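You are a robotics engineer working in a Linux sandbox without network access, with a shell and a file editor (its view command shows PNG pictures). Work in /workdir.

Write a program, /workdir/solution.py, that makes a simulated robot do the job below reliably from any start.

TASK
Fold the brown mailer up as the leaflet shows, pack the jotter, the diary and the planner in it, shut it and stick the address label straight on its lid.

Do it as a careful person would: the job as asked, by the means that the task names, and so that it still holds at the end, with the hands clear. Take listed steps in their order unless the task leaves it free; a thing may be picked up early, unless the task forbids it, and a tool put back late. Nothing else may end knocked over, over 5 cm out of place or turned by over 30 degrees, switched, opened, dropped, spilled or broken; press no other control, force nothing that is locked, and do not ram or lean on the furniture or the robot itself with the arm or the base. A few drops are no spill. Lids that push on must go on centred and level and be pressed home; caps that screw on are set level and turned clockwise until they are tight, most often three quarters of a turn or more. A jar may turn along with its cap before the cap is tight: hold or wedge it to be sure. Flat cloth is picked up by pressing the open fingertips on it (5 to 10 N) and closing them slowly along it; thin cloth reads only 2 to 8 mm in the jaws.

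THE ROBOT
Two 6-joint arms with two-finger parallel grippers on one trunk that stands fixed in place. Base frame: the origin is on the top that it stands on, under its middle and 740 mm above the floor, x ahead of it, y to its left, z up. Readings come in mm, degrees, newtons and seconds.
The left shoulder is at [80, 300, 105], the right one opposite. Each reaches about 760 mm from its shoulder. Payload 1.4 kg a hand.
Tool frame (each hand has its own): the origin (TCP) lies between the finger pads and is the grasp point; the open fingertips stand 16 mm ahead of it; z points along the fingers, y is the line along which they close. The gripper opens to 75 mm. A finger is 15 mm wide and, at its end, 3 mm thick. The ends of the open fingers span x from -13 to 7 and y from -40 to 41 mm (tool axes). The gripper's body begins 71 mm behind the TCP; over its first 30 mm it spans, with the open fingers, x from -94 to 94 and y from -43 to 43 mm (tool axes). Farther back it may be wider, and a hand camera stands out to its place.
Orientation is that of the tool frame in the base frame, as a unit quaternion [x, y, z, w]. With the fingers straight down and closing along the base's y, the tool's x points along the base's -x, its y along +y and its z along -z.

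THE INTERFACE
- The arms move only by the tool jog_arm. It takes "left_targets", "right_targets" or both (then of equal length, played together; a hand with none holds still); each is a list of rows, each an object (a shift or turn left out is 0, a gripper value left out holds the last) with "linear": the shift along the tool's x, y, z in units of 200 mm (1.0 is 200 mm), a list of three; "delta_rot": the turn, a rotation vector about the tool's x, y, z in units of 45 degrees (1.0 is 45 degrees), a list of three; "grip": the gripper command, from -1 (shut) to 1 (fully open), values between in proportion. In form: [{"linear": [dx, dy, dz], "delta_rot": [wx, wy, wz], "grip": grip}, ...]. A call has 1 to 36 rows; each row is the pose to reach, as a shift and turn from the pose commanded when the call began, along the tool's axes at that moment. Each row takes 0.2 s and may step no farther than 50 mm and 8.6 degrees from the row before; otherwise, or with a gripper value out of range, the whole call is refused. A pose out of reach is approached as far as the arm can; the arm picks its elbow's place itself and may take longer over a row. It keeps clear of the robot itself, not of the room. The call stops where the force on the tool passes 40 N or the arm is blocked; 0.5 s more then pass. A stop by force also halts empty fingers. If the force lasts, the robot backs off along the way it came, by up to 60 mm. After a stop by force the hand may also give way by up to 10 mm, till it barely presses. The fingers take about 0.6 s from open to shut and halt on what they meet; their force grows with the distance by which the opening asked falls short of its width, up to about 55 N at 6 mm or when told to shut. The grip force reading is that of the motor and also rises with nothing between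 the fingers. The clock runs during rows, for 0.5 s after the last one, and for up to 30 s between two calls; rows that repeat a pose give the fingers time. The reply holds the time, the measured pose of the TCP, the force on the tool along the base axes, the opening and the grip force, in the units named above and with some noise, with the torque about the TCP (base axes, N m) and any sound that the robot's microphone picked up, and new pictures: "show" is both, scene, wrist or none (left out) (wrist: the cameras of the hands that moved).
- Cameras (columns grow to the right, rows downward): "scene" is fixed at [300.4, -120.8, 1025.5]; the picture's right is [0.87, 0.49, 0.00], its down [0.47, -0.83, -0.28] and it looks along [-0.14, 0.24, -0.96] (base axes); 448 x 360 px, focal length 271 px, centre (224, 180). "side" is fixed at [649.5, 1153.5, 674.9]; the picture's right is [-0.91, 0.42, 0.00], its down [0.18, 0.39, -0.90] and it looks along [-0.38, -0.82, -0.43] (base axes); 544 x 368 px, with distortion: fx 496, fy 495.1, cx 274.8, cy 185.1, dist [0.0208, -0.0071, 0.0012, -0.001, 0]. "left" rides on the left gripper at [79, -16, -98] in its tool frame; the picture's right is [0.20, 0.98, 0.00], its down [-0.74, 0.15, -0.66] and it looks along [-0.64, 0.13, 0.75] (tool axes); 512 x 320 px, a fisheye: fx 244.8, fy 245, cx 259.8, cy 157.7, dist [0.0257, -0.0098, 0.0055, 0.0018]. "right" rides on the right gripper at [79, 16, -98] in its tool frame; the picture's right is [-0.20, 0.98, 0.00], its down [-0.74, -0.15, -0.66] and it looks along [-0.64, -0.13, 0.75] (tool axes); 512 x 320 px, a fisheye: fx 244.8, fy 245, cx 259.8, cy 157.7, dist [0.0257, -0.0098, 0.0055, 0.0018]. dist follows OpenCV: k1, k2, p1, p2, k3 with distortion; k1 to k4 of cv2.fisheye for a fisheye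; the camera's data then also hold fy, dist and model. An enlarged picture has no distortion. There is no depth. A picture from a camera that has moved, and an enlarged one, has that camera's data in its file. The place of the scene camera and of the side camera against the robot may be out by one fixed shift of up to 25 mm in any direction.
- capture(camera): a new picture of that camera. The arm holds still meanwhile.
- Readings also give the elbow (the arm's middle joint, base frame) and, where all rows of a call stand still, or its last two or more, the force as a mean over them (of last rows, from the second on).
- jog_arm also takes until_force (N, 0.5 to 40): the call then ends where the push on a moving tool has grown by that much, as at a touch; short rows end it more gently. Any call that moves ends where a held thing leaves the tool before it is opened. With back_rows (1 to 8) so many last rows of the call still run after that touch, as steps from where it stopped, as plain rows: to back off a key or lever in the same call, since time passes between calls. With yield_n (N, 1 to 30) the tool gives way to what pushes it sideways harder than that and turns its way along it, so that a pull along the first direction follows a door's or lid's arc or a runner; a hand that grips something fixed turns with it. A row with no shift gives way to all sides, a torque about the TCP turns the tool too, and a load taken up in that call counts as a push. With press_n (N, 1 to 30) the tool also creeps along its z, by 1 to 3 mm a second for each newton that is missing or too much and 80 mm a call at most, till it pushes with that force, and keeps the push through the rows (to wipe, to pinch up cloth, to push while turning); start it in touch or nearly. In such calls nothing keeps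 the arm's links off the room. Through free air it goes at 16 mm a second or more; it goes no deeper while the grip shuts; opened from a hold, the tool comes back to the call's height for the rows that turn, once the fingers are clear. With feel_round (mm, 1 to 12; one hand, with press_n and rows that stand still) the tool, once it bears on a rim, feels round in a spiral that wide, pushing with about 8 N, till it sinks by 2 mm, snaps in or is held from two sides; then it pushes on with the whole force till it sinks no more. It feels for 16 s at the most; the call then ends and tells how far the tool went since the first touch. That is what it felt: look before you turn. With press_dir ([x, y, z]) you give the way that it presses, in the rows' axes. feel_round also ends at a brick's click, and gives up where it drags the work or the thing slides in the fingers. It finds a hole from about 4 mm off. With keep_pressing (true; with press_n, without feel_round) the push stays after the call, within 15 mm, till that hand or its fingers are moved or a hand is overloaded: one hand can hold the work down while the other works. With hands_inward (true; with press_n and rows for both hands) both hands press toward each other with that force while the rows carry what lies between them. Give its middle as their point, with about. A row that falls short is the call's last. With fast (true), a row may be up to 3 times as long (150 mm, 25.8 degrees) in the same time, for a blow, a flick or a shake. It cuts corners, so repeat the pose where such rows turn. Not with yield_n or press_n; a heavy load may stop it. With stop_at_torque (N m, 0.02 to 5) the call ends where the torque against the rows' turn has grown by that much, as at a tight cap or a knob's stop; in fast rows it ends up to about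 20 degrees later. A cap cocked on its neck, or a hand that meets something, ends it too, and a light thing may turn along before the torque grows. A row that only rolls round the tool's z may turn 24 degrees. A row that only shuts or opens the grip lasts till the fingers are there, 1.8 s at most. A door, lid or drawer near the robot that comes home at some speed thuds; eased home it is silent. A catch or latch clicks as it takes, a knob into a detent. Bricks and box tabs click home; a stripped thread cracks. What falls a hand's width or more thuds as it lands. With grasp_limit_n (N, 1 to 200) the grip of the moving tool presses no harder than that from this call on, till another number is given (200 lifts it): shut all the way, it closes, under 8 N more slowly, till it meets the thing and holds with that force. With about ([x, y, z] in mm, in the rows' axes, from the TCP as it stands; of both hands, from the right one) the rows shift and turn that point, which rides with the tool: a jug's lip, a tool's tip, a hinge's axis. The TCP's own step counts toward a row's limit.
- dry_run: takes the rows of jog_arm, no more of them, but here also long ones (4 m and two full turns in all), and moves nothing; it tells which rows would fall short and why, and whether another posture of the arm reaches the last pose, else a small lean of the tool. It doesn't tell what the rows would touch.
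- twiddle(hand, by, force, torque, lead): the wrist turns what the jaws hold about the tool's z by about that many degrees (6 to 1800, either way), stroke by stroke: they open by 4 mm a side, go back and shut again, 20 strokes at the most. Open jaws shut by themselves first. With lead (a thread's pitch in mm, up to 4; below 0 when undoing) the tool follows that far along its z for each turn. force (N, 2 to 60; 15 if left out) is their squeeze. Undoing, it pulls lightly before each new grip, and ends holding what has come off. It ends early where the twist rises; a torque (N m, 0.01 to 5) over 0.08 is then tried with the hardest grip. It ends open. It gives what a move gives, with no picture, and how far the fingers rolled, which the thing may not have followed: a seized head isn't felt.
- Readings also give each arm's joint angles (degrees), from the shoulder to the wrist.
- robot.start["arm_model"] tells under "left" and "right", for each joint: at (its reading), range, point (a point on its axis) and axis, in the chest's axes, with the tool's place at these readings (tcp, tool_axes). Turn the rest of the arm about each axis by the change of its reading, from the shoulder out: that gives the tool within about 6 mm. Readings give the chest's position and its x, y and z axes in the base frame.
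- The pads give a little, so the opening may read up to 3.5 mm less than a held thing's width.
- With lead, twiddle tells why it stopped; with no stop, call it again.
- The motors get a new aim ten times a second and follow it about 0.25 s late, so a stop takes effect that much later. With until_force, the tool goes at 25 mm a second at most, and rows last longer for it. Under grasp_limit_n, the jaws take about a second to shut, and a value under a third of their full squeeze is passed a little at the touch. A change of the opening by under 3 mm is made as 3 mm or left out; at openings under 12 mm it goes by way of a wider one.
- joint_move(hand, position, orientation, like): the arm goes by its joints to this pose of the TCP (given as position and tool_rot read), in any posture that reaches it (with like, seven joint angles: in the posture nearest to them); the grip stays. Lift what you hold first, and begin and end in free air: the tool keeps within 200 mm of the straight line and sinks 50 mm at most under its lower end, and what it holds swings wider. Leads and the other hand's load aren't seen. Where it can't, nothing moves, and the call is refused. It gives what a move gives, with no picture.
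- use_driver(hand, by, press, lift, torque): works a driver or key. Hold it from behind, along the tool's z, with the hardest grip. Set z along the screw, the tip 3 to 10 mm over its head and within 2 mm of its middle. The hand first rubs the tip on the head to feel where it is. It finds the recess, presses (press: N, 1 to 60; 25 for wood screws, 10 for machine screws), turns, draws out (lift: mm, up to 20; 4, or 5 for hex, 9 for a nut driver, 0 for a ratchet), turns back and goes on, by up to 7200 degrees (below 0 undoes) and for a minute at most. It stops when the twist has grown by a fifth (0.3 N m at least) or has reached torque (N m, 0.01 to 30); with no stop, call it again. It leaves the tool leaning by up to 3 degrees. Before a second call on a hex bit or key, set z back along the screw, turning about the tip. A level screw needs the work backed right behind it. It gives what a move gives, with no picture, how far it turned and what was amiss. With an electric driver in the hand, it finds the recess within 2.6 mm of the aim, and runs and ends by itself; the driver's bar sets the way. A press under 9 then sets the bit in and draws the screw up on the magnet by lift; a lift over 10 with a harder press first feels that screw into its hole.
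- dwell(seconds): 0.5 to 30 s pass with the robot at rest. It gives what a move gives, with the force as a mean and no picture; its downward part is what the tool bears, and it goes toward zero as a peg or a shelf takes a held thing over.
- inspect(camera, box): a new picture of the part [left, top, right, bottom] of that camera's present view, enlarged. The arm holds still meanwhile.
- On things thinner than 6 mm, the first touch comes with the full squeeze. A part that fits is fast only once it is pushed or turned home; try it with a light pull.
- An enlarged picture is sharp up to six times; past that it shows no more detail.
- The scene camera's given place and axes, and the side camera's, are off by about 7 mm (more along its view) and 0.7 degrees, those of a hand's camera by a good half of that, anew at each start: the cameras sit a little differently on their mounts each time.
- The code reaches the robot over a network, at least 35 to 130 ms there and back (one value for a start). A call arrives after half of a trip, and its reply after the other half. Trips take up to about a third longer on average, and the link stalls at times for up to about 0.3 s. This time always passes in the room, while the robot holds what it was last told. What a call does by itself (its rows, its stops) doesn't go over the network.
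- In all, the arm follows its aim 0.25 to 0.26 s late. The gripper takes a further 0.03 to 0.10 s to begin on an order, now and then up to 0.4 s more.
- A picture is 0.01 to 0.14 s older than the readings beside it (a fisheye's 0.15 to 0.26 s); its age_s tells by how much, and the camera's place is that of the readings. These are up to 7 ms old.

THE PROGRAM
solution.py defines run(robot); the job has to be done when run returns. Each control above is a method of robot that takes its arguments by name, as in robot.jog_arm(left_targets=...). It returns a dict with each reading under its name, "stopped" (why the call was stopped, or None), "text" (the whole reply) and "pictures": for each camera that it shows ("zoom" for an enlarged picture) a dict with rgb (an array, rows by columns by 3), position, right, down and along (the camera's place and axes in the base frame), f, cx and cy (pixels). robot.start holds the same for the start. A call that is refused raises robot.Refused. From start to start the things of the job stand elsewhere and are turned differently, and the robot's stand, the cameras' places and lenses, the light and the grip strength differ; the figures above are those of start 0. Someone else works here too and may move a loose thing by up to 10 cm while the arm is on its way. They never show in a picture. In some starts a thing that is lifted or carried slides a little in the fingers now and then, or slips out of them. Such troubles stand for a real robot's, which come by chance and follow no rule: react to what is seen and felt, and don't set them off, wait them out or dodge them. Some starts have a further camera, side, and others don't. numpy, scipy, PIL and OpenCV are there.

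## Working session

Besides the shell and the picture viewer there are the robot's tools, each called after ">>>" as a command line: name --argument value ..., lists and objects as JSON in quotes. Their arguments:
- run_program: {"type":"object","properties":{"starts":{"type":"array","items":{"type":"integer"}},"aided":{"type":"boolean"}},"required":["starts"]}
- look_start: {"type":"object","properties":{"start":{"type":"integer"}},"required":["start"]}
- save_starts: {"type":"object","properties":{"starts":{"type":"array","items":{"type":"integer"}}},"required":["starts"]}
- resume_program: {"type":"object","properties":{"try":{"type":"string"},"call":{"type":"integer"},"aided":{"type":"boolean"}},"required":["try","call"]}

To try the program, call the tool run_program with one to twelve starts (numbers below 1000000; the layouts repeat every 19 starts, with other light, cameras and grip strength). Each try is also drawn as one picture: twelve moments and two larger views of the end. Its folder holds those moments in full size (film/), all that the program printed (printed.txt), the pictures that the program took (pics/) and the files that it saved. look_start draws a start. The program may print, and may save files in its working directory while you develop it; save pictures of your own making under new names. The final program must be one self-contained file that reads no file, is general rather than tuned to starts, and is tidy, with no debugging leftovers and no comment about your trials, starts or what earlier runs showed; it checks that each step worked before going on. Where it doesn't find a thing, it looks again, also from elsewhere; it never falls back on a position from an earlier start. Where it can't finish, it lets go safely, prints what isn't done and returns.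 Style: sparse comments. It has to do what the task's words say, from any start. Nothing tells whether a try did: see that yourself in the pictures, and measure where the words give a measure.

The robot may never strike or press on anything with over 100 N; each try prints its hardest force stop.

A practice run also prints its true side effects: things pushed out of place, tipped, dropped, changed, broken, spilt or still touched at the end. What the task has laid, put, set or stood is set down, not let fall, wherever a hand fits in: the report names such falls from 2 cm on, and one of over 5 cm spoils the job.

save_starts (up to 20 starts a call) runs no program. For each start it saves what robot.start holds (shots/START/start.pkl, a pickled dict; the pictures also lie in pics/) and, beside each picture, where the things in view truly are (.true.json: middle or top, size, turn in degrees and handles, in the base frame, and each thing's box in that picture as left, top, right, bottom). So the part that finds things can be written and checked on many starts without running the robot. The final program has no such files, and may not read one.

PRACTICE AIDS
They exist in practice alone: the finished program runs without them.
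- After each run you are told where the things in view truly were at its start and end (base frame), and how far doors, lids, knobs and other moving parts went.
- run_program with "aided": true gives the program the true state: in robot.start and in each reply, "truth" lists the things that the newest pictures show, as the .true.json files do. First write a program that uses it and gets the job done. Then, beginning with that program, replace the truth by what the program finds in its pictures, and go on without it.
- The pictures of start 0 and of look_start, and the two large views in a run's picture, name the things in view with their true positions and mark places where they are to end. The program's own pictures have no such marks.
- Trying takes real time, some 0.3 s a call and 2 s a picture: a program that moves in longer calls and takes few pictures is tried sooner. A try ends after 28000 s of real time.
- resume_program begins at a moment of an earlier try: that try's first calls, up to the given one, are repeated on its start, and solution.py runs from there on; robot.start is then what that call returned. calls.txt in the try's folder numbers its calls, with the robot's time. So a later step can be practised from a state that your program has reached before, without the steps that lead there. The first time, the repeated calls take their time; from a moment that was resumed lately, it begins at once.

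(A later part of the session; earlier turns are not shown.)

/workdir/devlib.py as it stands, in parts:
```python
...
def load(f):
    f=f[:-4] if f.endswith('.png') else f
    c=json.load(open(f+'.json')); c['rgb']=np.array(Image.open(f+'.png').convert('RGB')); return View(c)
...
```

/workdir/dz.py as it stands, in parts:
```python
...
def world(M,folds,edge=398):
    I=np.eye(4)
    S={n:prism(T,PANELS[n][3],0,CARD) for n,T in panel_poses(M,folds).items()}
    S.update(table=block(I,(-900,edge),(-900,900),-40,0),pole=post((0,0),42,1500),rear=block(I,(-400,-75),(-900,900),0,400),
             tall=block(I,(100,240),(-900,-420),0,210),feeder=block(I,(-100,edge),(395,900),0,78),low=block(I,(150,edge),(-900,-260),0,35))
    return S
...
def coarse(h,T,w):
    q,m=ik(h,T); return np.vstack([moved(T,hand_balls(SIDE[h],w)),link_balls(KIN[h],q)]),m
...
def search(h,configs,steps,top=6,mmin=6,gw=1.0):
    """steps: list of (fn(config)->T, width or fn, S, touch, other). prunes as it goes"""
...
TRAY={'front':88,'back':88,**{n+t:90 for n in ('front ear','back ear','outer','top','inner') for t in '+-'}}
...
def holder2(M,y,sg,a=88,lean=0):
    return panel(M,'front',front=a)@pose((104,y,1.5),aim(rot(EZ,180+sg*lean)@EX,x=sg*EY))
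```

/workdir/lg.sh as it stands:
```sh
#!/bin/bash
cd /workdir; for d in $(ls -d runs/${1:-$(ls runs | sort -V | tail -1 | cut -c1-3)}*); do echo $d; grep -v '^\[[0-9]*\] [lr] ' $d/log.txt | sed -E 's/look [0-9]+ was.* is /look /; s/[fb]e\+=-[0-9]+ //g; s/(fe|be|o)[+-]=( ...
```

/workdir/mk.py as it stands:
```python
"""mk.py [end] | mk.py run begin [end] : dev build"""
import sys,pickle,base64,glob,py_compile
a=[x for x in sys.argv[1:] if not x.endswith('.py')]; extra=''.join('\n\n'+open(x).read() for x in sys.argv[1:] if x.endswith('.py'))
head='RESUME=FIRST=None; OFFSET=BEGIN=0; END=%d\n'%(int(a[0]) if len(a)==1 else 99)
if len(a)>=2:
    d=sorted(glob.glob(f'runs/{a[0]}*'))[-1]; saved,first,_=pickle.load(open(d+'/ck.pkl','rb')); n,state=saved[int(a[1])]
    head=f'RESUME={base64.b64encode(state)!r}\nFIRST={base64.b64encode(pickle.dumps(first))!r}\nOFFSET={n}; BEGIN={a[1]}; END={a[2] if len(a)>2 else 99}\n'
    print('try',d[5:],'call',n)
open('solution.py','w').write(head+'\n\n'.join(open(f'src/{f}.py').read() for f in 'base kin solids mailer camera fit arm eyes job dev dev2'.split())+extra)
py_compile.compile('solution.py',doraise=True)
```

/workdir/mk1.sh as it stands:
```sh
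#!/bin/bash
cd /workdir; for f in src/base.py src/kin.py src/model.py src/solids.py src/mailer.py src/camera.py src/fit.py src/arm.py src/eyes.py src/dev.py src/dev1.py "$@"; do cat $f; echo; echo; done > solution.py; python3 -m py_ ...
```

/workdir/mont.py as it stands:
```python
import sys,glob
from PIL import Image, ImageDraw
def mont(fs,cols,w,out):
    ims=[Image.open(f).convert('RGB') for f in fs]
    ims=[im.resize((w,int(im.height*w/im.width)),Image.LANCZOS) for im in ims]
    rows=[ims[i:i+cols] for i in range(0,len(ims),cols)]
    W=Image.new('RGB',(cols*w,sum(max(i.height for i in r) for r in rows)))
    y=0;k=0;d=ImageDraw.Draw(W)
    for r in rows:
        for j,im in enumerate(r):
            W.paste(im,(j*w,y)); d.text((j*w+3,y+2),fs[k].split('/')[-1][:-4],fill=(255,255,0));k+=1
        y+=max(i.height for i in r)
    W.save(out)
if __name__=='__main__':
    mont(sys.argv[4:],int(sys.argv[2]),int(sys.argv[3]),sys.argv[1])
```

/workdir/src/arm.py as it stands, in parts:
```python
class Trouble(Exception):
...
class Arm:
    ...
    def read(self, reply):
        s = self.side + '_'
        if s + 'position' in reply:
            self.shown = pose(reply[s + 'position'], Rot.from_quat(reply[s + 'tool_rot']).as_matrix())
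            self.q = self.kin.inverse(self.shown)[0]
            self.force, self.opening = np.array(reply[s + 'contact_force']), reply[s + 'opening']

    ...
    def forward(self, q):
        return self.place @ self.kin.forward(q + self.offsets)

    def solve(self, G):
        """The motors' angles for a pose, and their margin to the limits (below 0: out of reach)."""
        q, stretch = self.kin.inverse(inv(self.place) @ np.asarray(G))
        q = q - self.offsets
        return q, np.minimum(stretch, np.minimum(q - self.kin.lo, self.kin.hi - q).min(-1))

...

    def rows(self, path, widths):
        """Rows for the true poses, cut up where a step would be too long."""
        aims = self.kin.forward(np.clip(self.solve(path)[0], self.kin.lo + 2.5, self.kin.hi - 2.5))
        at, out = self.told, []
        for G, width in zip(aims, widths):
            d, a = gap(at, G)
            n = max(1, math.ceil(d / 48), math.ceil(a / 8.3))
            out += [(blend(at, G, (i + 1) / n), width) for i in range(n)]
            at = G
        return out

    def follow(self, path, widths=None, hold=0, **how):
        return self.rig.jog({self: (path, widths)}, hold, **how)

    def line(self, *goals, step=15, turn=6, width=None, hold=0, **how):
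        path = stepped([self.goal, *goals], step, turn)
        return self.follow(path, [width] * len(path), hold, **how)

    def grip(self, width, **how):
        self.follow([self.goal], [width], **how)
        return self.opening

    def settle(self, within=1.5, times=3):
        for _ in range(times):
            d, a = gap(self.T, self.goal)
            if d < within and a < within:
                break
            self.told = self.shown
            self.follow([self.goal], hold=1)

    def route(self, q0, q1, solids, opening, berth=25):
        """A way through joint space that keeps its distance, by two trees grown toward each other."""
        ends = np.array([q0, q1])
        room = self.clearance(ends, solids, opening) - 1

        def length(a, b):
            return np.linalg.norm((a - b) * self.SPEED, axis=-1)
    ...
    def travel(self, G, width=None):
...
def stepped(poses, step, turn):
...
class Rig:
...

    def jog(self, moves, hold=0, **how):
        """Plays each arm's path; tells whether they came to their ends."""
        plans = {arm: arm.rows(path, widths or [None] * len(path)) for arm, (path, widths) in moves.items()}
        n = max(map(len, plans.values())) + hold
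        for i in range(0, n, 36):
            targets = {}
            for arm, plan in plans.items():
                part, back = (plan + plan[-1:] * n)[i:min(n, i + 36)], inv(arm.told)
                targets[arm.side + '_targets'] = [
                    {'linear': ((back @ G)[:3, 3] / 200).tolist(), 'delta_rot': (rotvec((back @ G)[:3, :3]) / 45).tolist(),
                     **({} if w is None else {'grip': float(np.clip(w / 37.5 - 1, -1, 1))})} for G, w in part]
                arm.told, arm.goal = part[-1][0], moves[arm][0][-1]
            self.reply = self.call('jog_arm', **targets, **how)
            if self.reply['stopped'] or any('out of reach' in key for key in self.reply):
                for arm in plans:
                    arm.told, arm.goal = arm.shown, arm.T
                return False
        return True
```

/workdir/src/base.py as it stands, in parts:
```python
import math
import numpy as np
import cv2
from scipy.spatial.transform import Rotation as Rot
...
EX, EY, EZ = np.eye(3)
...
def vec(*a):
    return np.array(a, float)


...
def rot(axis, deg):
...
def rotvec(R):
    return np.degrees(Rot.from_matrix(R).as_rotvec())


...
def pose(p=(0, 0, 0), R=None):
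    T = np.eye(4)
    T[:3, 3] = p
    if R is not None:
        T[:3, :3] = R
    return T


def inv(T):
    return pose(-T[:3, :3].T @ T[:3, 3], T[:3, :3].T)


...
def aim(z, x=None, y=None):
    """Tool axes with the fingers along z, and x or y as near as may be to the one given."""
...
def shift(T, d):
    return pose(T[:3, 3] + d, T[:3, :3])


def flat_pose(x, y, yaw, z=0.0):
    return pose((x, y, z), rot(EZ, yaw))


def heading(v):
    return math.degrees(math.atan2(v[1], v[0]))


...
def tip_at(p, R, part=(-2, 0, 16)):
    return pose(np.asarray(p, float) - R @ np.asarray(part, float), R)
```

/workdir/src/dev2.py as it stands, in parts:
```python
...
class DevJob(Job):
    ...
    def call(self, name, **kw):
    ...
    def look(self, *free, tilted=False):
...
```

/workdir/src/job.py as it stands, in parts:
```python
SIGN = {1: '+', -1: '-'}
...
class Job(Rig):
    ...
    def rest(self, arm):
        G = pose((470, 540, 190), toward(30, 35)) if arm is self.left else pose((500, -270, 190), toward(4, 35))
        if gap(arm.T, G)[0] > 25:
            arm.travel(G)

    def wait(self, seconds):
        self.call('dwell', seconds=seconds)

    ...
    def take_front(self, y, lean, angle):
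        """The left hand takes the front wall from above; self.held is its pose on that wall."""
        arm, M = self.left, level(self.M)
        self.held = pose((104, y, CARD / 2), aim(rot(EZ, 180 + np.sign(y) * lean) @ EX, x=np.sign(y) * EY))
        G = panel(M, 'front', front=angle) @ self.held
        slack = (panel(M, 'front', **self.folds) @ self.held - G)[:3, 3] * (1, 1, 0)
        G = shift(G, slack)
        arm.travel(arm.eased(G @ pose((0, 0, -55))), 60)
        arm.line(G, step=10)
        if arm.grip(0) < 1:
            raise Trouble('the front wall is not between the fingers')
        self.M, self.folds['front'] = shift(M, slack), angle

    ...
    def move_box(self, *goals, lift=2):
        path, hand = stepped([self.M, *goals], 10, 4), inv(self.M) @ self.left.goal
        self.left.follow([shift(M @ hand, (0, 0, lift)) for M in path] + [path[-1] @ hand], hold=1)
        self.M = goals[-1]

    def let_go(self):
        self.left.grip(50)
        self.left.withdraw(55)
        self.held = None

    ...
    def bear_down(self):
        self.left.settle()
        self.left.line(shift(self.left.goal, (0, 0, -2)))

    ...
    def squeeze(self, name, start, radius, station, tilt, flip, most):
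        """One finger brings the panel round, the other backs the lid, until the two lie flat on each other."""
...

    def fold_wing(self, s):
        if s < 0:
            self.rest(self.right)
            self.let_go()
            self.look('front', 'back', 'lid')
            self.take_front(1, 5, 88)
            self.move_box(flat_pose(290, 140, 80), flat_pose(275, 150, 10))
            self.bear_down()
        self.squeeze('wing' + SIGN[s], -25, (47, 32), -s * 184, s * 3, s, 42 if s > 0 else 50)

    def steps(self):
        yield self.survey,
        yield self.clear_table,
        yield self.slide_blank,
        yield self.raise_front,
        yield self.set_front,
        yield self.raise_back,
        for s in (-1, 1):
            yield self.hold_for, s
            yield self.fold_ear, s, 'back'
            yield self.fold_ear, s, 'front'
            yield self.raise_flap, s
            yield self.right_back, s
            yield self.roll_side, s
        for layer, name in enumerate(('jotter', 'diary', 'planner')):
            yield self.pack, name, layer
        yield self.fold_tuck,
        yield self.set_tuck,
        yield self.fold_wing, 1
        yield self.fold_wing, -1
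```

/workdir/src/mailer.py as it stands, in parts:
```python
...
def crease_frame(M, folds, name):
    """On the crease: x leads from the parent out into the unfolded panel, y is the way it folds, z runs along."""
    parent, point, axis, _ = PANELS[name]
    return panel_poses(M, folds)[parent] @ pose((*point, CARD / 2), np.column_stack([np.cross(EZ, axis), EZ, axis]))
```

```bash
cd /workdir; ./lg.sh 046 | cut -c1-260; ls runs/046*/ runs/046*/film runs/046*/pics | head -70
```

```text
runs/046_start1
[276] #### stage 18 pack['jotter', 0]
[281] # look (271,151,0) 169 t0,0 b=91 l=-3
[294] #### stage 19 pack['diary', 1]
[296] # look (273,190,0) 175 t-0,-0 f=90 b=88 l=-5
[307] ! 803.3 [270, 185, 100] e [-2, -5, 61] 19 F [1, 1, 0] o 53.0 {'right hand out of re': "row 2 (row 2: the arm can't take that pose from this posture; short by 11.0 mm and 3.0 deg"}
[309] #### stage 20 pack['planner', 2]
[312] # look (273,190,0) 175 t-0,-0 f=90 b=88 l=-5
[323] ! 836.6 [266, 173, 55] e [-6, -17, 0] 11 F [-2, -1, 15] o 53.0 {'right hand out of re': 'row 6 (row 6: joint 4 at its end (1 is at the shoulder); short by 13.0 mm and 2.0 degrees)'}
[325] #### stage 21 fold_tuck
[328] # look (273,190,0) 175 t-0,-0 f=90 b=88 l=-5
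[336] # look (274,152,0) 153 t-0,0 f=89 b=88 l=-5
[342] # look (277,152,0) 154 t0,-0 f=88 b=84 l=-11 tk=122
[346] #### stage 22 set_tuck
[347] # look (279,152,0) 154 t-0,0 f=88 b=88 l=-2 tk=80
[352] # look (278,152,0) 154 t0,-0 f=88 b=88 l=-2 tk=80
[353] ! 914.3 [317, 92, 163] e [-3, 5, 5] 2 F [-1, -1, 1] o 6.5 {'stopped': 'stopped in row 24 (right hand): the held thing left the tool; the commanded pose is now th'}
[355] # look (278,152,0) 154 t0,-0 f=88 b=90 tk=172
[359] # look (278,152,0) 154 t0,0 f=88 b=90 l=-3 tk=104
[359] #### stage 23 fold_wing[1]
[360] # look (278,152,0) 154 t0,0 f=88 b=90 l=-3 tk=104
[360] # on.py", line 1221, in fold_wing
    self.squeeze('wing' + SIGN[s], -25, (47, 32), -s * 184, s * 3, s, 42 if s > 0 else 50)
    ~~~~~~~~~~~~^^^^^^^^^^^^^^^^^^^^^^^^^^^^^^^^^^^^^^^^^^^^^^^^^^^^^^^^^^^^^^^^^^^^^^^^^^
  File "solution.py", line 1197, in squeeze
    arm.travel(G @ pose((0, 0, -45)), width)
    ~~~~~~~~~~^^^^^^^^^^^^^^^^^^^^^^^^^^^^^^
  File "solution.py", line 637, in travel
    raise Trouble(f'out of reach for the {self.side} arm')
<run_path>.Trouble: out of reach for the right arm

runs/046_start1/:
calls.txt
ck.pkl
film
film.png
log.pkl
log.txt
pics
printed.txt
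solution.py

runs/046_start1/film:
00_558s.png
01_590s.png
02_627s.png
03_663s.png
04_698s.png
05_736s.png
06_746s.png
07_782s.png
08_815s.png
09_858s.png
10_907s.png
11_951s.png

runs/046_start1/pics:
328_zoom.json
328_zoom.png
334_zoom.json
334_zoom.png
335_scene.json
335_scene.png
349_zoom.json
349_zoom.png
350_scene.json
350_scene.png
365_zoom.json
365_zoom.png
366_scene.json
366_scene.png
381_zoom.json
381_zoom.png
390_zoom.json
390_zoom.png
396_zoom.json
396_zoom.png
401_zoom.json
401_zoom.png
407_zoom.json
407_zoom.png
410_zoom.json
410_zoom.png
414_zoom.json
414_zoom.png
415_zoom.json
415_zoom.png
```

View /workdir/runs/002_start0/pics/005_zoom.png

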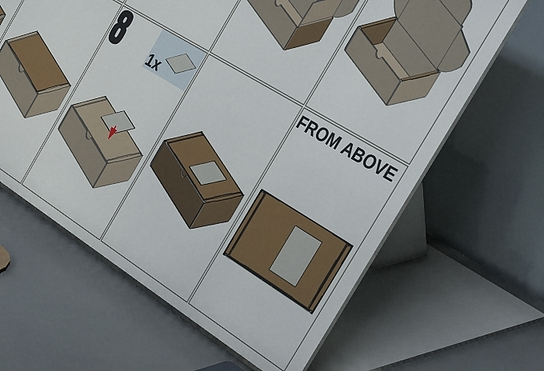

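View /workdir/runs/046_start1/film.png

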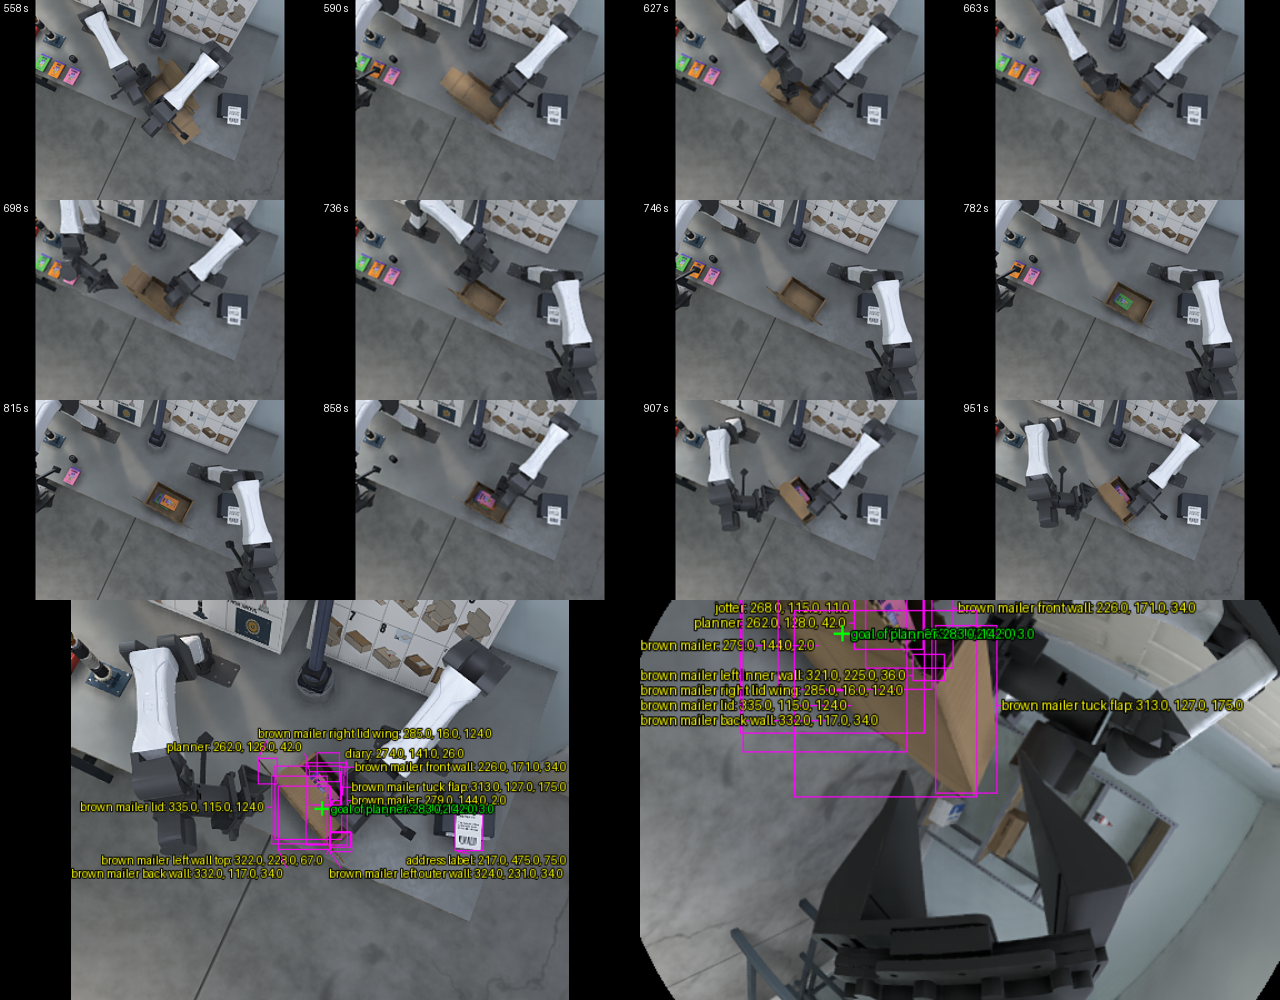

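```bash
cd /workdir; python3 - <<'E'
import pickle
L=pickle.load(open('runs/046_start1/log.pkl','rb'))
for n,k,r in L:
    if r.get('stopped') or any('reach' in x for x in r):
        print(n,{a:b for a,b in r.items() if a in('stopped',) or 'reach' in a or 'stop' in a}); print()
for n,k,r in L[::-1]:
    if r.get('truth'):
        for t in r['truth']:
            if 'lid' in t['name'] or 'tuck' in t['name'] or 'label' in t['name'] or t['name'] in('jotter','brown mailer'): print(t)
        break
E
cat runs/046_start1/printed.txt | tail -20
```

```text
jog_arm {'stopped': None, 'right hand out of reach, approached as far as the arm can': "row 2 (row 2: the arm can't take that pose from this posture; short by 11.0 mm and 3.0 degrees)"}

jog_arm {'stopped': None, 'right hand out of reach, approached as far as the arm can': 'row 6 (row 6: joint 4 at its end (1 is at the shoulder); short by 13.0 mm and 2.0 degrees)'}

jog_arm {'stopped': 'stopped in row 24 (right hand): the held thing left the tool; the commanded pose is now the measured one', 'stopped in row 24 (right hand)': 'the held thing left the tool; the commanded pose is now the measured one'}

{'name': 'brown mailer', 'centre': [279.0, 144.0, 2.0], 'size': [196.0, 118.0, 3.0], 'yaw': -117.0, 'tilt': 0, 'foot_top_z': [0.0, 3.0]}
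{'name': 'jotter', 'centre': [268.0, 115.0, 11.0], 'size': [54.0, 85.0, 16.0], 'yaw': 148.0, 'tilt': 0, 'foot_top_z': [3.0, 19.0]}
{'name': 'address label', 'centre': [217.0, 475.0, 75.0], 'size': [58.0, 80.0, 0.0], 'yaw': 107.0, 'tilt': 0, 'foot_top_z': [75.0, 76.0]}
{'name': 'brown mailer tuck flap', 'centre': [313.0, 127.0, 175.0], 'handles': [[294.0, 136.0, 171.0]], 'moves': 'turns', 'axis': [-0.45, -0.89, 0.0], 'pivot': [338.0, 114.0, 181.0], 'now': 104.5, 'shut_open': [90.0, 0.0]}
{'name': 'brown mailer right lid wing', 'centre': [285.0, 16.0, 124.0], 'handles': [[274.0, -5.0, 136.0]], 'moves': 'turns', 'axis': [-0.05, 0.03, -1.0], 'pivot': [296.0, 38.0, 122.0], 'now': 0.6, 'shut_open': [90.0, 0.0]}
{'name': 'brown mailer lid', 'centre': [335.0, 115.0, 124.0], 'moves': 'turns', 'axis': [-0.45, -0.89, 0.0], 'pivot': [332.0, 117.0, 67.0], 'now': -3.1, 'shut_open': [90.0, 0.0]}
EXC
```

```bash
cd /workdir; python3 - <<'E'
import re
s=open('src/arm.py').read()
a=s.index("    def rows(self, path, widths):"); b=s.index("    def line(self")
s=s[:a]+'''    def follow(self, path, widths=None, hold=0, **how):
        """Plays a path of true poses. False if a stop cut it short."""
        q, margin = self.solve(path)
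        if margin.min() < -8:
            raise Trouble(f'out of reach for the {self.side} arm')
        todo = list(zip(self.kin.forward(np.clip(q, self.kin.lo + 2.5, self.kin.hi - 2.5)), widths or [None] * len(q)))
        todo += todo[-1:] * hold
        self.goal = path[-1]
        while todo:
            todo = [(P, width) for (A, _), (B, width) in zip([(self.told, None)] + todo, todo) for P in stepped([A, B], 48, 8.3)]
            part, back = todo[:36], inv(self.told)
            rows = [{'linear': ((back @ P)[:3, 3] / 200).tolist(), 'delta_rot': (rotvec((back @ P)[:3, :3]) / 45).tolist(),
                     **({} if width is None else {'grip': float(np.clip(width / 37.5 - 1, -1, 1))})} for P, width in part]
            self.reply = self.rig.call('jog_arm', **{self.side + '_targets': rows}, **how)
            why = self.reply['stopped']
            self.told, played = (self.shown, int((re.findall(r'row (\\d+)', why) or [1])[0])) if why else (part[-1][0], 36)
            if why and (len(self.load) or 'held thing left' not in why):
                self.goal = self.T
                return False
            if any('out of reach' in key for key in self.reply):
                self.told = self.shown
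            todo = todo[played:]
        return True

'''+s[b:]
s=s[:s.index("\n    def jog(self, moves")]
open('src/arm.py','w').write(s)
s=open('src/base.py').read()
s=s.replace("import math\n","import math\nimport re\n")
open('src/base.py','w').write(s)
E
grep -n "rig.jog\|self.jog\|\.reply" src/job.py src/arm.py src/dev2.py
cat > /tmp/s1.py <<'E'
from dz import *
def sq(K,a,radius,station,tilt,flip,most):
    r=np.interp(a,(60,170),radius); tip=rot(EZ,a)@vec(r,-1.5,0)
    span=tip+vec(np.interp(a,(45,90,135,180),(22,25,32,r)),1.5,0)
    width,lean=min(float(np.linalg.norm(span)),68),min(most,90-heading(span))
    R=rot(EZ,-lean)@rot(EY,tilt)@aim(-EX,y=flip*EY)
    return K@tip_at(tip+station*EZ,R,(-2,flip*width/2,16)),width
for s,Ms in ((1,[(275,150,y) for y in (120,135,150)]+[(290,130,135),(260,130,135)]),(-1,[(275,150,y) for y in (-5,10,25)]+[(290,130,10)])):
  for m in Ms:
    M=flat_pose(*m); f={**TRAY,'tuck':104,'lid':-3,'wing+':104 if s<0 else 0}; name='wing'+SIGN[s]
    K=crease_frame(M,f,name)
    for sg in (1,-1):
      H=holder2(M,0,sg); o,hm=coarse('l',H,0)
      if hm<5: continue
      cfg=list(itertools.product((180,186,192),(-10,-5,0,5,10,15),(35,42,50,58)))
      steps=[]
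      for a,off in ((-22,35),(-22,0),(10,0),(40,0),(65,0),(100,0),(140,0),(175,0),(70,50)):
        S=world(M,{**f,name:max(a,0) if not off else (0 if a<0 else 104)})
        steps.append(((lambda c,a=a,off=off: sq(K,a,(47,32),-s*c[0],s*c[1],s,c[2])[0]@pose((0,0,-off))),sq(K,a,(47,32),0,0,s,50)[1],S,(name,'lid'),o))
      print(s,m,sg,round(float(hm)),search('r',cfg,steps,2,3))
E
python3 - < /tmp/s1.py
```

```text
src/arm.py:62:            self.reply = self.rig.call('jog_arm', **{self.side + '_targets': rows}, **how)
src/arm.py:63:            why = self.reply['stopped']
src/arm.py:68:            if any('out of reach' in key for key in self.reply):
1 (275, 150, 120) 1 32 [(8, (180, 10, 58), 11, 8, 'tuck@7'), (7, (192, 5, 58), 7, 9, 'tuck@7')]
1 (275, 150, 120) -1 7 [(8, (180, 10, 58), 11, 8, 'tuck@7'), (7, (192, 5, 58), 7, 9, 'tuck@7')]
1 (275, 150, 135) 1 31 [(14, (180, 5, 42), 14, 14, 'tuck@7'), (13, (180, 5, 50), 13, 14, 'tuck@7')]
1 (275, 150, 135) -1 27 [(14, (180, 5, 42), 14, 14, 'tuck@7'), (13, (180, 5, 50), 13, 14, 'tuck@7')]
1 (275, 150, 150) 1 31 [(9, (180, 5, 35), 9, 14, 'tuck@7'), (9, (186, 5, 35), 9, 11, 'tuck@7')]
1 (275, 150, 150) -1 31 [(9, (180, 5, 35), 9, 14, 'tuck@7'), (9, (186, 5, 35), 9, 11, 'tuck@7')]
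1 (290, 130, 135) 1 32 [(14, (180, 5, 42), 14, 14, 'tuck@7'), (11, (186, 5, 42), 15, 11, 'tuck@7')]
1 (290, 130, 135) -1 28 [(14, (180, 5, 42), 14, 14, 'tuck@7'), (11, (186, 5, 42), 15, 11, 'tuck@7')]
1 (260, 130, 135) 1 31 [(10, (186, 5, 42), 10, 11, 'tuck@7'), (9, (180, 5, 50), 9, 14, 'tuck@7')]
1 (260, 130, 135) -1 31 [(10, (186, 5, 42), 10, 11, 'tuck@7'), (9, (180, 5, 50), 9, 14, 'tuck@7')]
-1 (275, 150, -5) 1 26 []
-1 (275, 150, -5) -1 12 []
-1 (275, 150, 10) 1 26 [(8, (180, 10, 58), 10, 8, 'tuck@7'), (7, (180, 10, 50), 7, 8, 'tuck@7')]
-1 (275, 150, 25) 1 27 [(5, (192, 10, 50), 5, 5, 'tuck@7'), (5, (192, 10, 58), 6, 5, 'tuck@7')]
-1 (290, 130, 10) 1 25 [(8, (180, 10, 58), 8, 8, 'tuck@7'), (6, (186, 10, 58), 9, 6, 'tuck@7')]
```

```bash
cd /workdir; cat > /tmp/s2.py <<'E'
from dz import *
def vp(M,phi,rho,a,rl,station,tilt,flip,w=None):
    K=crease_frame(M,{**TRAY,'lid':phi},'tuck'); n=rot(EZ,a)@-EY; A=vec(-rl,-1.5,0)
    if w is None: w=(1.5-n@A)/(n@(rot(EZ,-rho)@EY))
    R=rot(EZ,-rho)@rot(EY,tilt)@aim(-EX,y=flip*EY)
    return K@tip_at(A+station*EZ,R,(-2,-flip*w/2,16)),w
for h in 'rl':
 for m in [(275,150,y) for y in (-30,-10,10,30,50)]:
    M=flat_pose(*m)
    cfg=list(itertools.product((-40,-30,-20,-10,0,10,20,30,40),(1,-1),(0,)))
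    steps=[]
    for phi,rho,w,off in ((-3,30,65,40),(-3,30,None,0),(30,35,None,0),(67,41,None,0),(67,41,65,0),(93,70,65,0),(93,70,65,50)):
        S=world(M,{**TRAY,'tuck':114,'lid':phi,'wing+':95,'wing-':95})
        steps.append(((lambda c,phi=phi,rho=rho,w=w,off=off: vp(M,phi,rho,114,36,c[2],c[0],c[1],w)[0]@pose((0,0,-off))),vp(M,phi,rho,114,36,0,0,1,w)[1],S,('tuck','lid','front'),None))
    print(h,m,search(h,cfg,steps,3,3))
E
python3 - < /tmp/s2.py
```

```text
r (275, 150, -30) [(-4, (40, -1, 0), 20, -4, 'pole@0')]
r (275, 150, -10) [(14, (40, -1, 0), 28, 14, 'pole@0'), (5, (30, -1, 0), 6, 5, 'pole@0')]
r (275, 150, 10) []
r (275, 150, 30) []
r (275, 150, 50) []
l (275, 150, -30) []
l (275, 150, -10) []
l (275, 150, 10) [(8, (-30, 1, 0), 8, 29, 'rear@2'), (3, (-20, 1, 0), 3, 37, 'wing+@1')]
l (275, 150, 30) [(20, (-30, 1, 0), 20, 25, 'rear@2'), (11, (-20, 1, 0), 11, 37, 'wing+@1')]
l (275, 150, 50) [(9, (-30, 1, 0), 9, 33, 'lid@1'), (3, (-40, 1, 0), 19, 3, 'rear@2')]
```

```bash
cd /workdir; python3 - <<'E'
s=open('src/job.py').read()
a=s.index("    def fold_wing(self, s):"); b=s.index("    def steps(self):")
s=s[:a]+'''    def fold_wing(self, s):
        self.rest(self.right)
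        if s > 0:
            self.let_go()
            self.look('front', 'back', 'lid')
            self.take_front(1, 0, 88)
            self.move_box(flat_pose(280, 140, 135))
        else:
            self.move_box(flat_pose(290, 130, 75), flat_pose(275, 145, 10))
        self.bear_down()
        self.squeeze('wing' + SIGN[s], -22, (47, 32), -s * 180, 5 if s > 0 else -9, s, 42 if s > 0 else 56)

    def set_for_closing(self):
        self.rest(self.right)
        self.move_box(flat_pose(275, 150, 30))
        self.let_go()

    def shut(self):
        """One finger swings the lid down while the other keeps the tuck bent in."""
        arm = self.left
        self.look('back', 'lid', 'tuck')
        lid = self.folds['lid']

        def at(a, width=None):
            K = crease_frame(self.M, {**self.folds, 'lid': a}, 'tuck')
            lean, tip, out = np.interp(a, (0, 67, 93), (30, 41, 70)), vec(-36, -1.5, 0), rot(EZ, 114) @ -EY
            width = width or (1.5 - out @ tip) / (out @ rot(EZ, -lean) @ EY)
            return K @ tip_at(tip, rot(EZ, -lean) @ rot(EY, -30) @ aim(-EX, y=EY), (-2, -width / 2, 16)), width

        G, width = at(lid - 4, 70)
        arm.travel(G @ pose((0, 0, -45)), width)
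        arm.line(G, step=10)
        arm.follow(*map(list, zip(at(lid - 2, 60), at(lid, 52), at(lid))), hold=3)
        self.look('lid')
        arm.follow(*map(list, zip(*map(at, range(0, 31, 3)))))
        self.look('lid')
        arm.follow(*map(list, zip(*map(at, range(33, 56, 3)))))
        self.look('lid')
        arm.follow(*map(list, zip(*map(at, range(58, 68, 3)))))
        self.look('lid')
        arm.follow(*map(list, zip(*(at(67, w) for w in (45, 52, 59, 66)))), hold=2)
        self.look('lid')
        arm.follow(*map(list, zip(*(at(a, 66) for a in range(69, 94, 2)))), hold=3)
        self.look('lid')
        self.wait(20)
        arm.line(shift(arm.goal, (0, 0, 15)), step=3)
        self.look('lid')
        arm.line(shift(arm.goal, (0, 0, 50)), step=8)
        self.look('lid')
        self.wait(10)
        self.look('lid')

'''+s[b:]
s=s.replace("""        yield self.fold_wing, -1
""","""        yield self.fold_wing, -1
        yield self.set_for_closing,
        yield self.shut,
""")
s=s.replace("""aim(rot(EZ, 180 + np.sign(y) * lean) @ EX, x=np.sign(y) * EY))""","""aim(rot(EZ, 180 + np.sign(y) * lean) @ EX, x=np.sign(y) * EY))""")
open('src/job.py','w').write(s)
E
python3 mk.py 046 23
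```

```text
try 046_start1 call 359
```

>>> resume_program --try "046_start1" --call 359 --aided true

```text
start 1: the program ran to its end; ended at 1185 s after 76 calls; force stops 0; side effects: order lid is still touched; order diary was dropped, not set down; diary was let fall 5 cm into its place; picture: runs/047_start1/film.png
truly, at the start (base frame, mm): brown mailer middle [240.0, 153.0, 2.0], turned 84.0 degrees; jotter middle [303.0, -129.0, 8.0], turned 105.0 degrees; brown mailer inside top [236.0, 154.0, 3.0], turned 84.0 degrees; diary middle [193.0, -196.0, 8.0], turned 93.0 degrees; planner middle [83.0, -112.0, 8.0], turned 106.0 degrees; address label middle [217.0, 475.0, 75.0], turned 107.0 degrees; brown mailer right front ear middle [341.0, 265.0, 2.0], turned to -0.0 degrees (shut 90.0, open 0.0); spare roller middle [258.0, -350.0, 17.0], turned 90.0 degrees; brown mailer right wall top middle [256.0, 319.0, 2.0], turned to 0.0 degrees (shut 90.0, open 0.0); brown mailer right outer wall middle [253.0, 284.0, 2.0], turned to -0.0 degrees (shut 90.0, open 0.0); brown mailer right inner wall middle [259.0, 354.0, 2.0], turned to 0.0 degrees (shut 90.0, open 0.0); brown mailer front wall middle [331.0, 144.0, 2.0], turned to 0.0 degrees (shut 90.0, open 0.0); brown mailer right back ear middle [162.0, 283.0, 2.0], turned to 0.0 degrees (shut 90.0, open 0.0); nylon spacer middle [198.0, -500.0, 122.0], turned 90.0 degrees; rubber roller middle [198.0, -500.0, 145.0], turned 90.0 degrees; worn roller middle [198.0, -500.0, 99.0], turned 90.0 degrees
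truly, at the end (base frame, mm): brown mailer middle [289.0, 143.0, 2.0], turned 109.0 degrees; jotter middle [252.0, 164.0, 11.0], turned 16.0 degrees; brown mailer inside top [285.0, 141.0, 3.0], turned 109.0 degrees; diary middle [289.0, 148.0, 25.0], turned 16.0 degrees; planner middle [310.0, 169.0, 25.0], turned 16.0 degrees; address label middle [217.0, 475.0, 75.0], turned 107.0 degrees; brown mailer tuck flap middle [324.0, 155.0, 124.0], turned to 103.9 degrees (shut 90.0, open 0.0); brown mailer lid middle [272.0, 137.0, 108.0], turned to 42.9 degrees (shut 90.0, open 0.0); brown mailer right lid wing middle [261.0, 220.0, 92.0], turned to 102.9 degrees (shut 90.0, open 0.0); brown mailer front wall middle [345.0, 162.0, 34.0], turned to 88.7 degrees (shut 90.0, open 0.0); brown mailer left lid wing middle [315.0, 66.0, 92.0], turned to 103.0 degrees (shut 90.0, open 0.0); brown mailer right wall top middle [257.0, 233.0, 67.0], turned to 82.6 degrees (shut 90.0, open 0.0); brown mailer left wall top middle [320.0, 53.0, 67.0], turned to 77.6 degrees (shut 90.0, open 0.0); brown mailer right front ear middle [289.0, 243.0, 33.0], turned to 89.5 degrees (shut 90.0, open 0.0); brown mailer right inner wall middle [258.0, 229.0, 35.0], turned to 96.7 degrees (shut 90.0, open 0.0); brown mailer back wall middle [233.0, 123.0, 34.0], turned to 91.2 degrees (shut 90.0, open 0.0)
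truly, parts that move: brown mailer right front ear turns from 90 (shut) to 0 (open) degrees: -0 at the start, -0 to 89.6 on the way, 89.5 at the end; brown mailer right wall top turns from 90 (shut) to 0 (open) degrees: 0 at the start, 0 to 82.6 on the way, 82.6 at the end; brown mailer right outer wall turns from 90 (shut) to 0 (open) degrees: -0 at the start, -0 to 89.6 on the way, 89.6 at the end; brown mailer right inner wall turns from 90 (shut) to 0 (open) degrees: 0 at the start, 0 to 97.5 on the way, 96.7 at the end; brown mailer front wall turns from 90 (shut) to 0 (open) degrees: 0 at the start, 0 to 91.2 on the way, 88.7 at the end; brown mailer right back ear turns from 90 (shut) to 0 (open) degrees: 0 at the start, 0 to 0 on the way, 0 at the end; brown mailer left wall top turns from 90 (shut) to 0 (open) degrees: 78.4 at the start, 77.6 to 78.4 on the way, 77.6 at the end; brown mailer left inner wall turns from 90 (shut) to 0 (open) degrees: 100.8 at the start, 100.8 to 101.4 on the way, 101.4 at the end
```

```bash
cd /workdir; ./lg.sh
```

```text
runs/047_start1
[359] #### stage 23 fold_wing[1]
[363] # look (277,150,0) 153 t-0,-0 f=88 b=90 l=-3 tk=104
[373] # look (280,141,0) 136 t0,0 f=88 b=90 l=-3
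[379] # look (280,140,3) 136 t0,3 f=91 b=91 w+=49 l=2
[382] # look (280,140,0) 136 t0,0 f=88 b=91 w+=172 l=-5 tk=104
[386] # look (280,140,0) 135 t-0,0 f=88 b=91 w+=104 l=-4
[386] #### stage 24 fold_wing[-1]
[394] # look (276,153,0) 11 t-0,0 f=89 b=91 l=-4
[400] # look (276,152,1) 10 t-0,2 f=91 b=91 w-=53 l=5
[403] # look (276,153,0) 10 t0,-0 f=89 b=91 w-=172 l=-3 tk=104
[407] # look (275,153,0) 10 t0,0 f=89 b=91 w-=104
[407] #### stage 25 set_for_closing
[412] #### stage 26 shut
[413] # look (269,142,0) 18 t-0,-0 f=89 b=91 tk=104
[418] # look (270,142,0) 18 t-0,-0 f=89 b=91 w+=103 w-=103 tk=109
[420] # look (271,142,0) 18 t-0,-0 f=89 b=91 w+=103 w-=103 l=26 tk=115
[422] # look (271,141,0) 18 t-0,-0 f=89 b=91 w+=103 w-=103 l=51 tk=115
[424] # look (271,141,0) 18 t-0,-0 f=89 b=91 w+=103 w-=103 l=65 tk=115
[426] # look (273,142,0) 19 t-0,-0 f=89 b=91 w+=103 w-=103 l=58 tk=104
[428] # look (273,142,0) 19 t-0,0 f=91 b=91 w+=103 w-=103 l=59 tk=107
[431] # look (278,146,0) 19 t-0,0 f=89 b=91 w+=103 w-=103 l=68 tk=105
[433] # look (287,151,0) 20 t-0,-0 f=89 b=91 w+=103 w-=103 l=43 tk=104
[435] # look (287,151,0) 20 t-0,-0 f=89 b=91 w+=103 w-=103 l=43 tk=104
```

```bash
cd /workdir; awk '/stage 25/,0' runs/047_start1/log.txt | grep -v '# look' | cut -c1-150; ls runs/047_start1/pics | grep png | tail -10 | tr '\n' ' '; python3 mont.py v/a.png 3 1500 $(ls runs/047_start1/pics/*zoom.png | tail -10 | head -9)
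```

```text
[407] #### stage 25 set_for_closing
[408] r 1119.5 [499, -273, 189] e [-1, -3, -1] 0 F [5, 0, 3] o 59.5 
[409] r 1120.5 [500, -270, 190] e [0, 0, 0] 0 F [-4, 0, -3] o 59.5 
[410] l 1122.6 [342, 168, 42] e [12, -5, 0] 9 F [3, -2, 29] o 2.4 
[411] l 1123.6 [332, 160, 31] e [2, -14, -11] 6 F [0, 1, 2] o 50.2 
[412] l 1124.9 [332, 162, 83] e [1, -12, -14] 6 F [3, -2, 0] o 50.2 
[412] #### stage 26 shut
[414] l 1126.0 [332, 162, 84] e [0, -13, -13] 6 F [1, 0, -1] o 70.1 
[415] l 1133.8 [195, 153, 209] e [0, 1, 2] 1 F [2, -1, 1] o 70.1 
[416] l 1135.6 [223, 138, 178] e [0, 1, 2] 0 F [-1, 0, 2] o 70.1 
[417] l 1137.4 [220, 137, 170] e [1, 1, 2] 0 F [0, 0, 2] o 43.2 
[419] l 1140.7 [266, 151, 152] e [0, 0, 2] 1 F [-2, 1, 3] o 41.0 
[421] l 1143.0 [295, 159, 124] e [0, -1, 4] 1 F [-3, 1, 2] o 38.2 
[423] l 1144.5 [304, 162, 103] e [0, 0, 3] 1 F [-3, 3, 2] o 37.7 
[425] l 1146.4 [309, 165, 99] e [-6, -1, 5] 2 F [-3, -1, 1] o 66.2 
[427] l 1150.2 [301, 158, 86] e [-22, -11, 26] 9 F [4, 10, 28] o 67.7 
[430] l 1172.4 [312, 162, 84] e [-11, -7, 8] 5 F [-1, -2, 2] o 65.8 
[432] l 1174.5 [321, 168, 127] e [-2, -1, 1] 1 F [-2, 0, -1] o 65.8 
474_zoom.png 479_zoom.png 482_zoom.png 484_zoom.png 486_zoom.png 488_zoom.png 490_zoom.png 493_zoom.png 495_zoom.png 497_zoom.png 
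```

View /workdir/v/a.png

```text
read_image /workdir/v/a.png failed: ret.returncode=1, ret.stderr=b'convert: the picture is 4500x3615 pixels; each side may be at most 4096\n'
```

```bash
cd /workdir; python3 mont.py v/a.png 3 480 $(ls runs/047_start1/pics/*zoom.png | tail -9)
```

```text
(no output)
```

View /workdir/v/a.png

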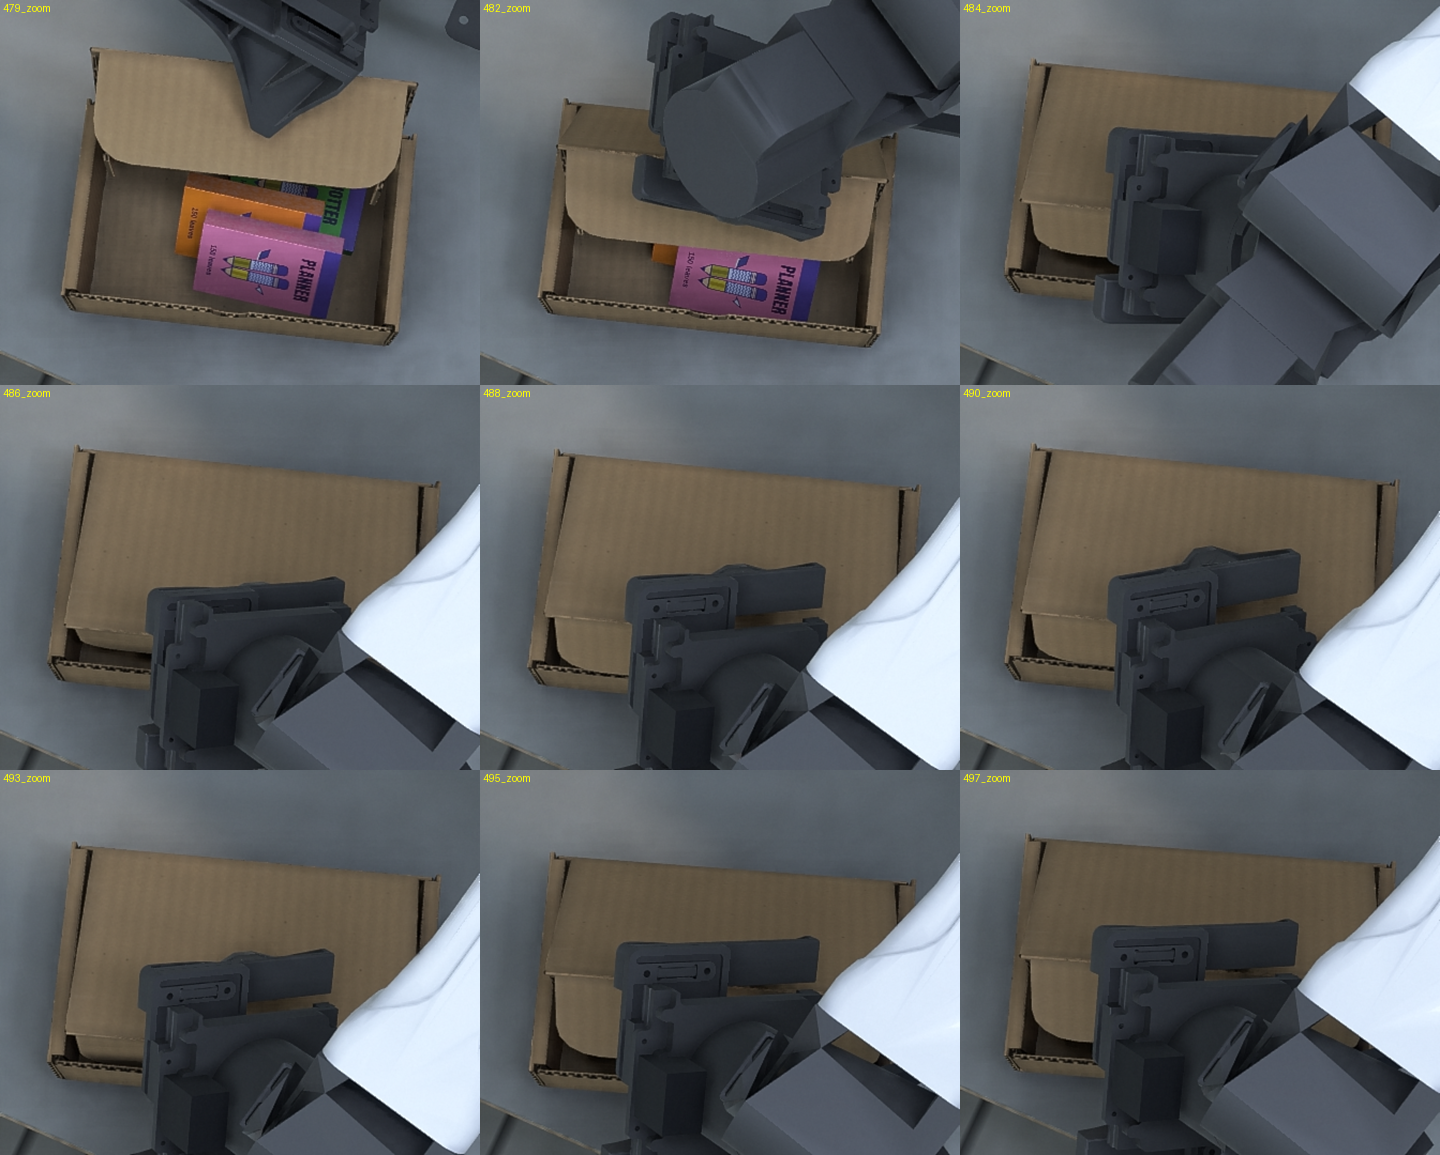

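```bash
cd /workdir; cat > /tmp/s3.py <<'E'
from dz import *
def sq(K,a,radius,station,tilt,flip,most):
    r=np.interp(a,(60,170),radius); tip=rot(EZ,a)@vec(r,-1.5,0)
    span=tip+vec(np.interp(a,(45,90,135,180),(22,25,32,r)),1.5,0)
    width,lean=min(float(np.linalg.norm(span)),68),min(most,90-heading(span))
    R=rot(EZ,-lean)@rot(EY,tilt)@aim(-EX,y=flip*EY)
    return K@tip_at(tip+station*EZ,R,(-2,flip*width/2,16)),width
for m in [(275,150,152),(275,150,140),(280,140,135)]:
    M=flat_pose(*m)
    for y,sg,lean in ((0,1,0),(0,-1,0),(0,1,12),(0,-1,12),(-70,-1,15)):
      H=holder2(M,y,sg,88,lean); o,hm=coarse('l',H,0)
      if hm<5: continue
      steps=[]
      for a,lid,off in ((0,-3,45),(0,-3,0),(60,-3,0),(95,-12,0),(130,-24,0),(80,6,0),(80,6,50)):
        f={**TRAY,'tuck':a,'lid':lid}; K=crease_frame(M,f,'tuck')
        steps.append(((lambda c,a=a,K=K,off=off: K@pose(R=rot(EZ,a))@pose((38,0,73),rot(EY,c[0])@aim(-EX,y=EY))@pose((0,0,-off))),0 if not off else 50,world(M,f),('tuck',),o))
      A=search('r',[(-85,),(-75,),(-95,)],steps,1,0); steps=[]
      for a,off in ((55,45),(55,0),(100,0),(140,0),(175,0),(70,60)):
        f={**TRAY,'tuck':a,'lid':-2}; K=crease_frame(M,f,'tuck')
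        steps.append(((lambda c,a=a,K=K,off=off: sq(K,a,(38,36),c[0],c[1],1,c[2])[0]@pose((0,0,-off))),sq(K,a,(38,36),0,0,1,50)[1],world(M,f),('tuck','lid'),o))
      print(m,y,sg,lean,round(float(hm)),A,search('r',itertools.product((20,30,45),(-40,-32,-24),(42,50)),steps,1,0))
E
python3 - < /tmp/s3.py
```

```text
(275, 150, 152) 0 1 0 31 [(-7, (-95,), 13, -7, 'wing+@4')] [(18, (20, -40, 42), 30, 18, 'wing+@4')]
(275, 150, 152) 0 -1 0 31 [(2, (-85,), 12, 2, 'wing+@4')] [(18, (20, -40, 42), 30, 18, 'wing+@4')]
(275, 150, 152) 0 1 12 21 [(-1, (-85,), 12, -1, 'other@5')] [(18, (20, -40, 42), 30, 18, 'wing+@4')]
(275, 150, 152) 0 -1 12 32 [(5, (-75,), 7, 5, 'other@4')] [(18, (20, -40, 42), 30, 18, 'wing+@4')]
(275, 150, 152) -70 -1 15 16 [(7, (-75,), 7, 10, 'pole@6')] [(18, (20, -40, 42), 30, 18, 'wing+@4')]
(275, 150, 140) 0 1 0 31 [(-7, (-95,), 14, -7, 'wing+@4')] [(23, (20, -32, 42), 32, 23, 'wing+@4')]
(275, 150, 140) 0 -1 0 31 [(-7, (-95,), 14, -7, 'wing+@4')] [(23, (20, -32, 42), 32, 23, 'wing+@4')]
(275, 150, 140) 0 1 12 31 [(-7, (-95,), 14, -7, 'wing+@4')] [(23, (20, -32, 42), 32, 23, 'wing+@4')]
(275, 150, 140) 0 -1 12 24 [(-7, (-95,), 14, -7, 'wing+@4')] [(23, (20, -32, 42), 32, 23, 'wing+@4')]
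(280, 140, 135) 0 1 0 32 [(-7, (-95,), 15, -7, 'wing+@4')] [(24, (30, -24, 50), 24, 24, 'wing+@4')]
(280, 140, 135) 0 -1 0 28 [(-7, (-95,), 15, -7, 'wing+@4')] [(24, (30, -24, 50), 24, 24, 'wing+@4')]
(280, 140, 135) 0 1 12 33 [(-7, (-95,), 15, -7, 'wing+@4')] [(24, (30, -24, 50), 24, 24, 'wing+@4')]
(280, 140, 135) 0 -1 12 18 [(-7, (-95,), 15, -7, 'wing+@4')] [(24, (30, -24, 50), 24, 24, 'wing+@4')]
```

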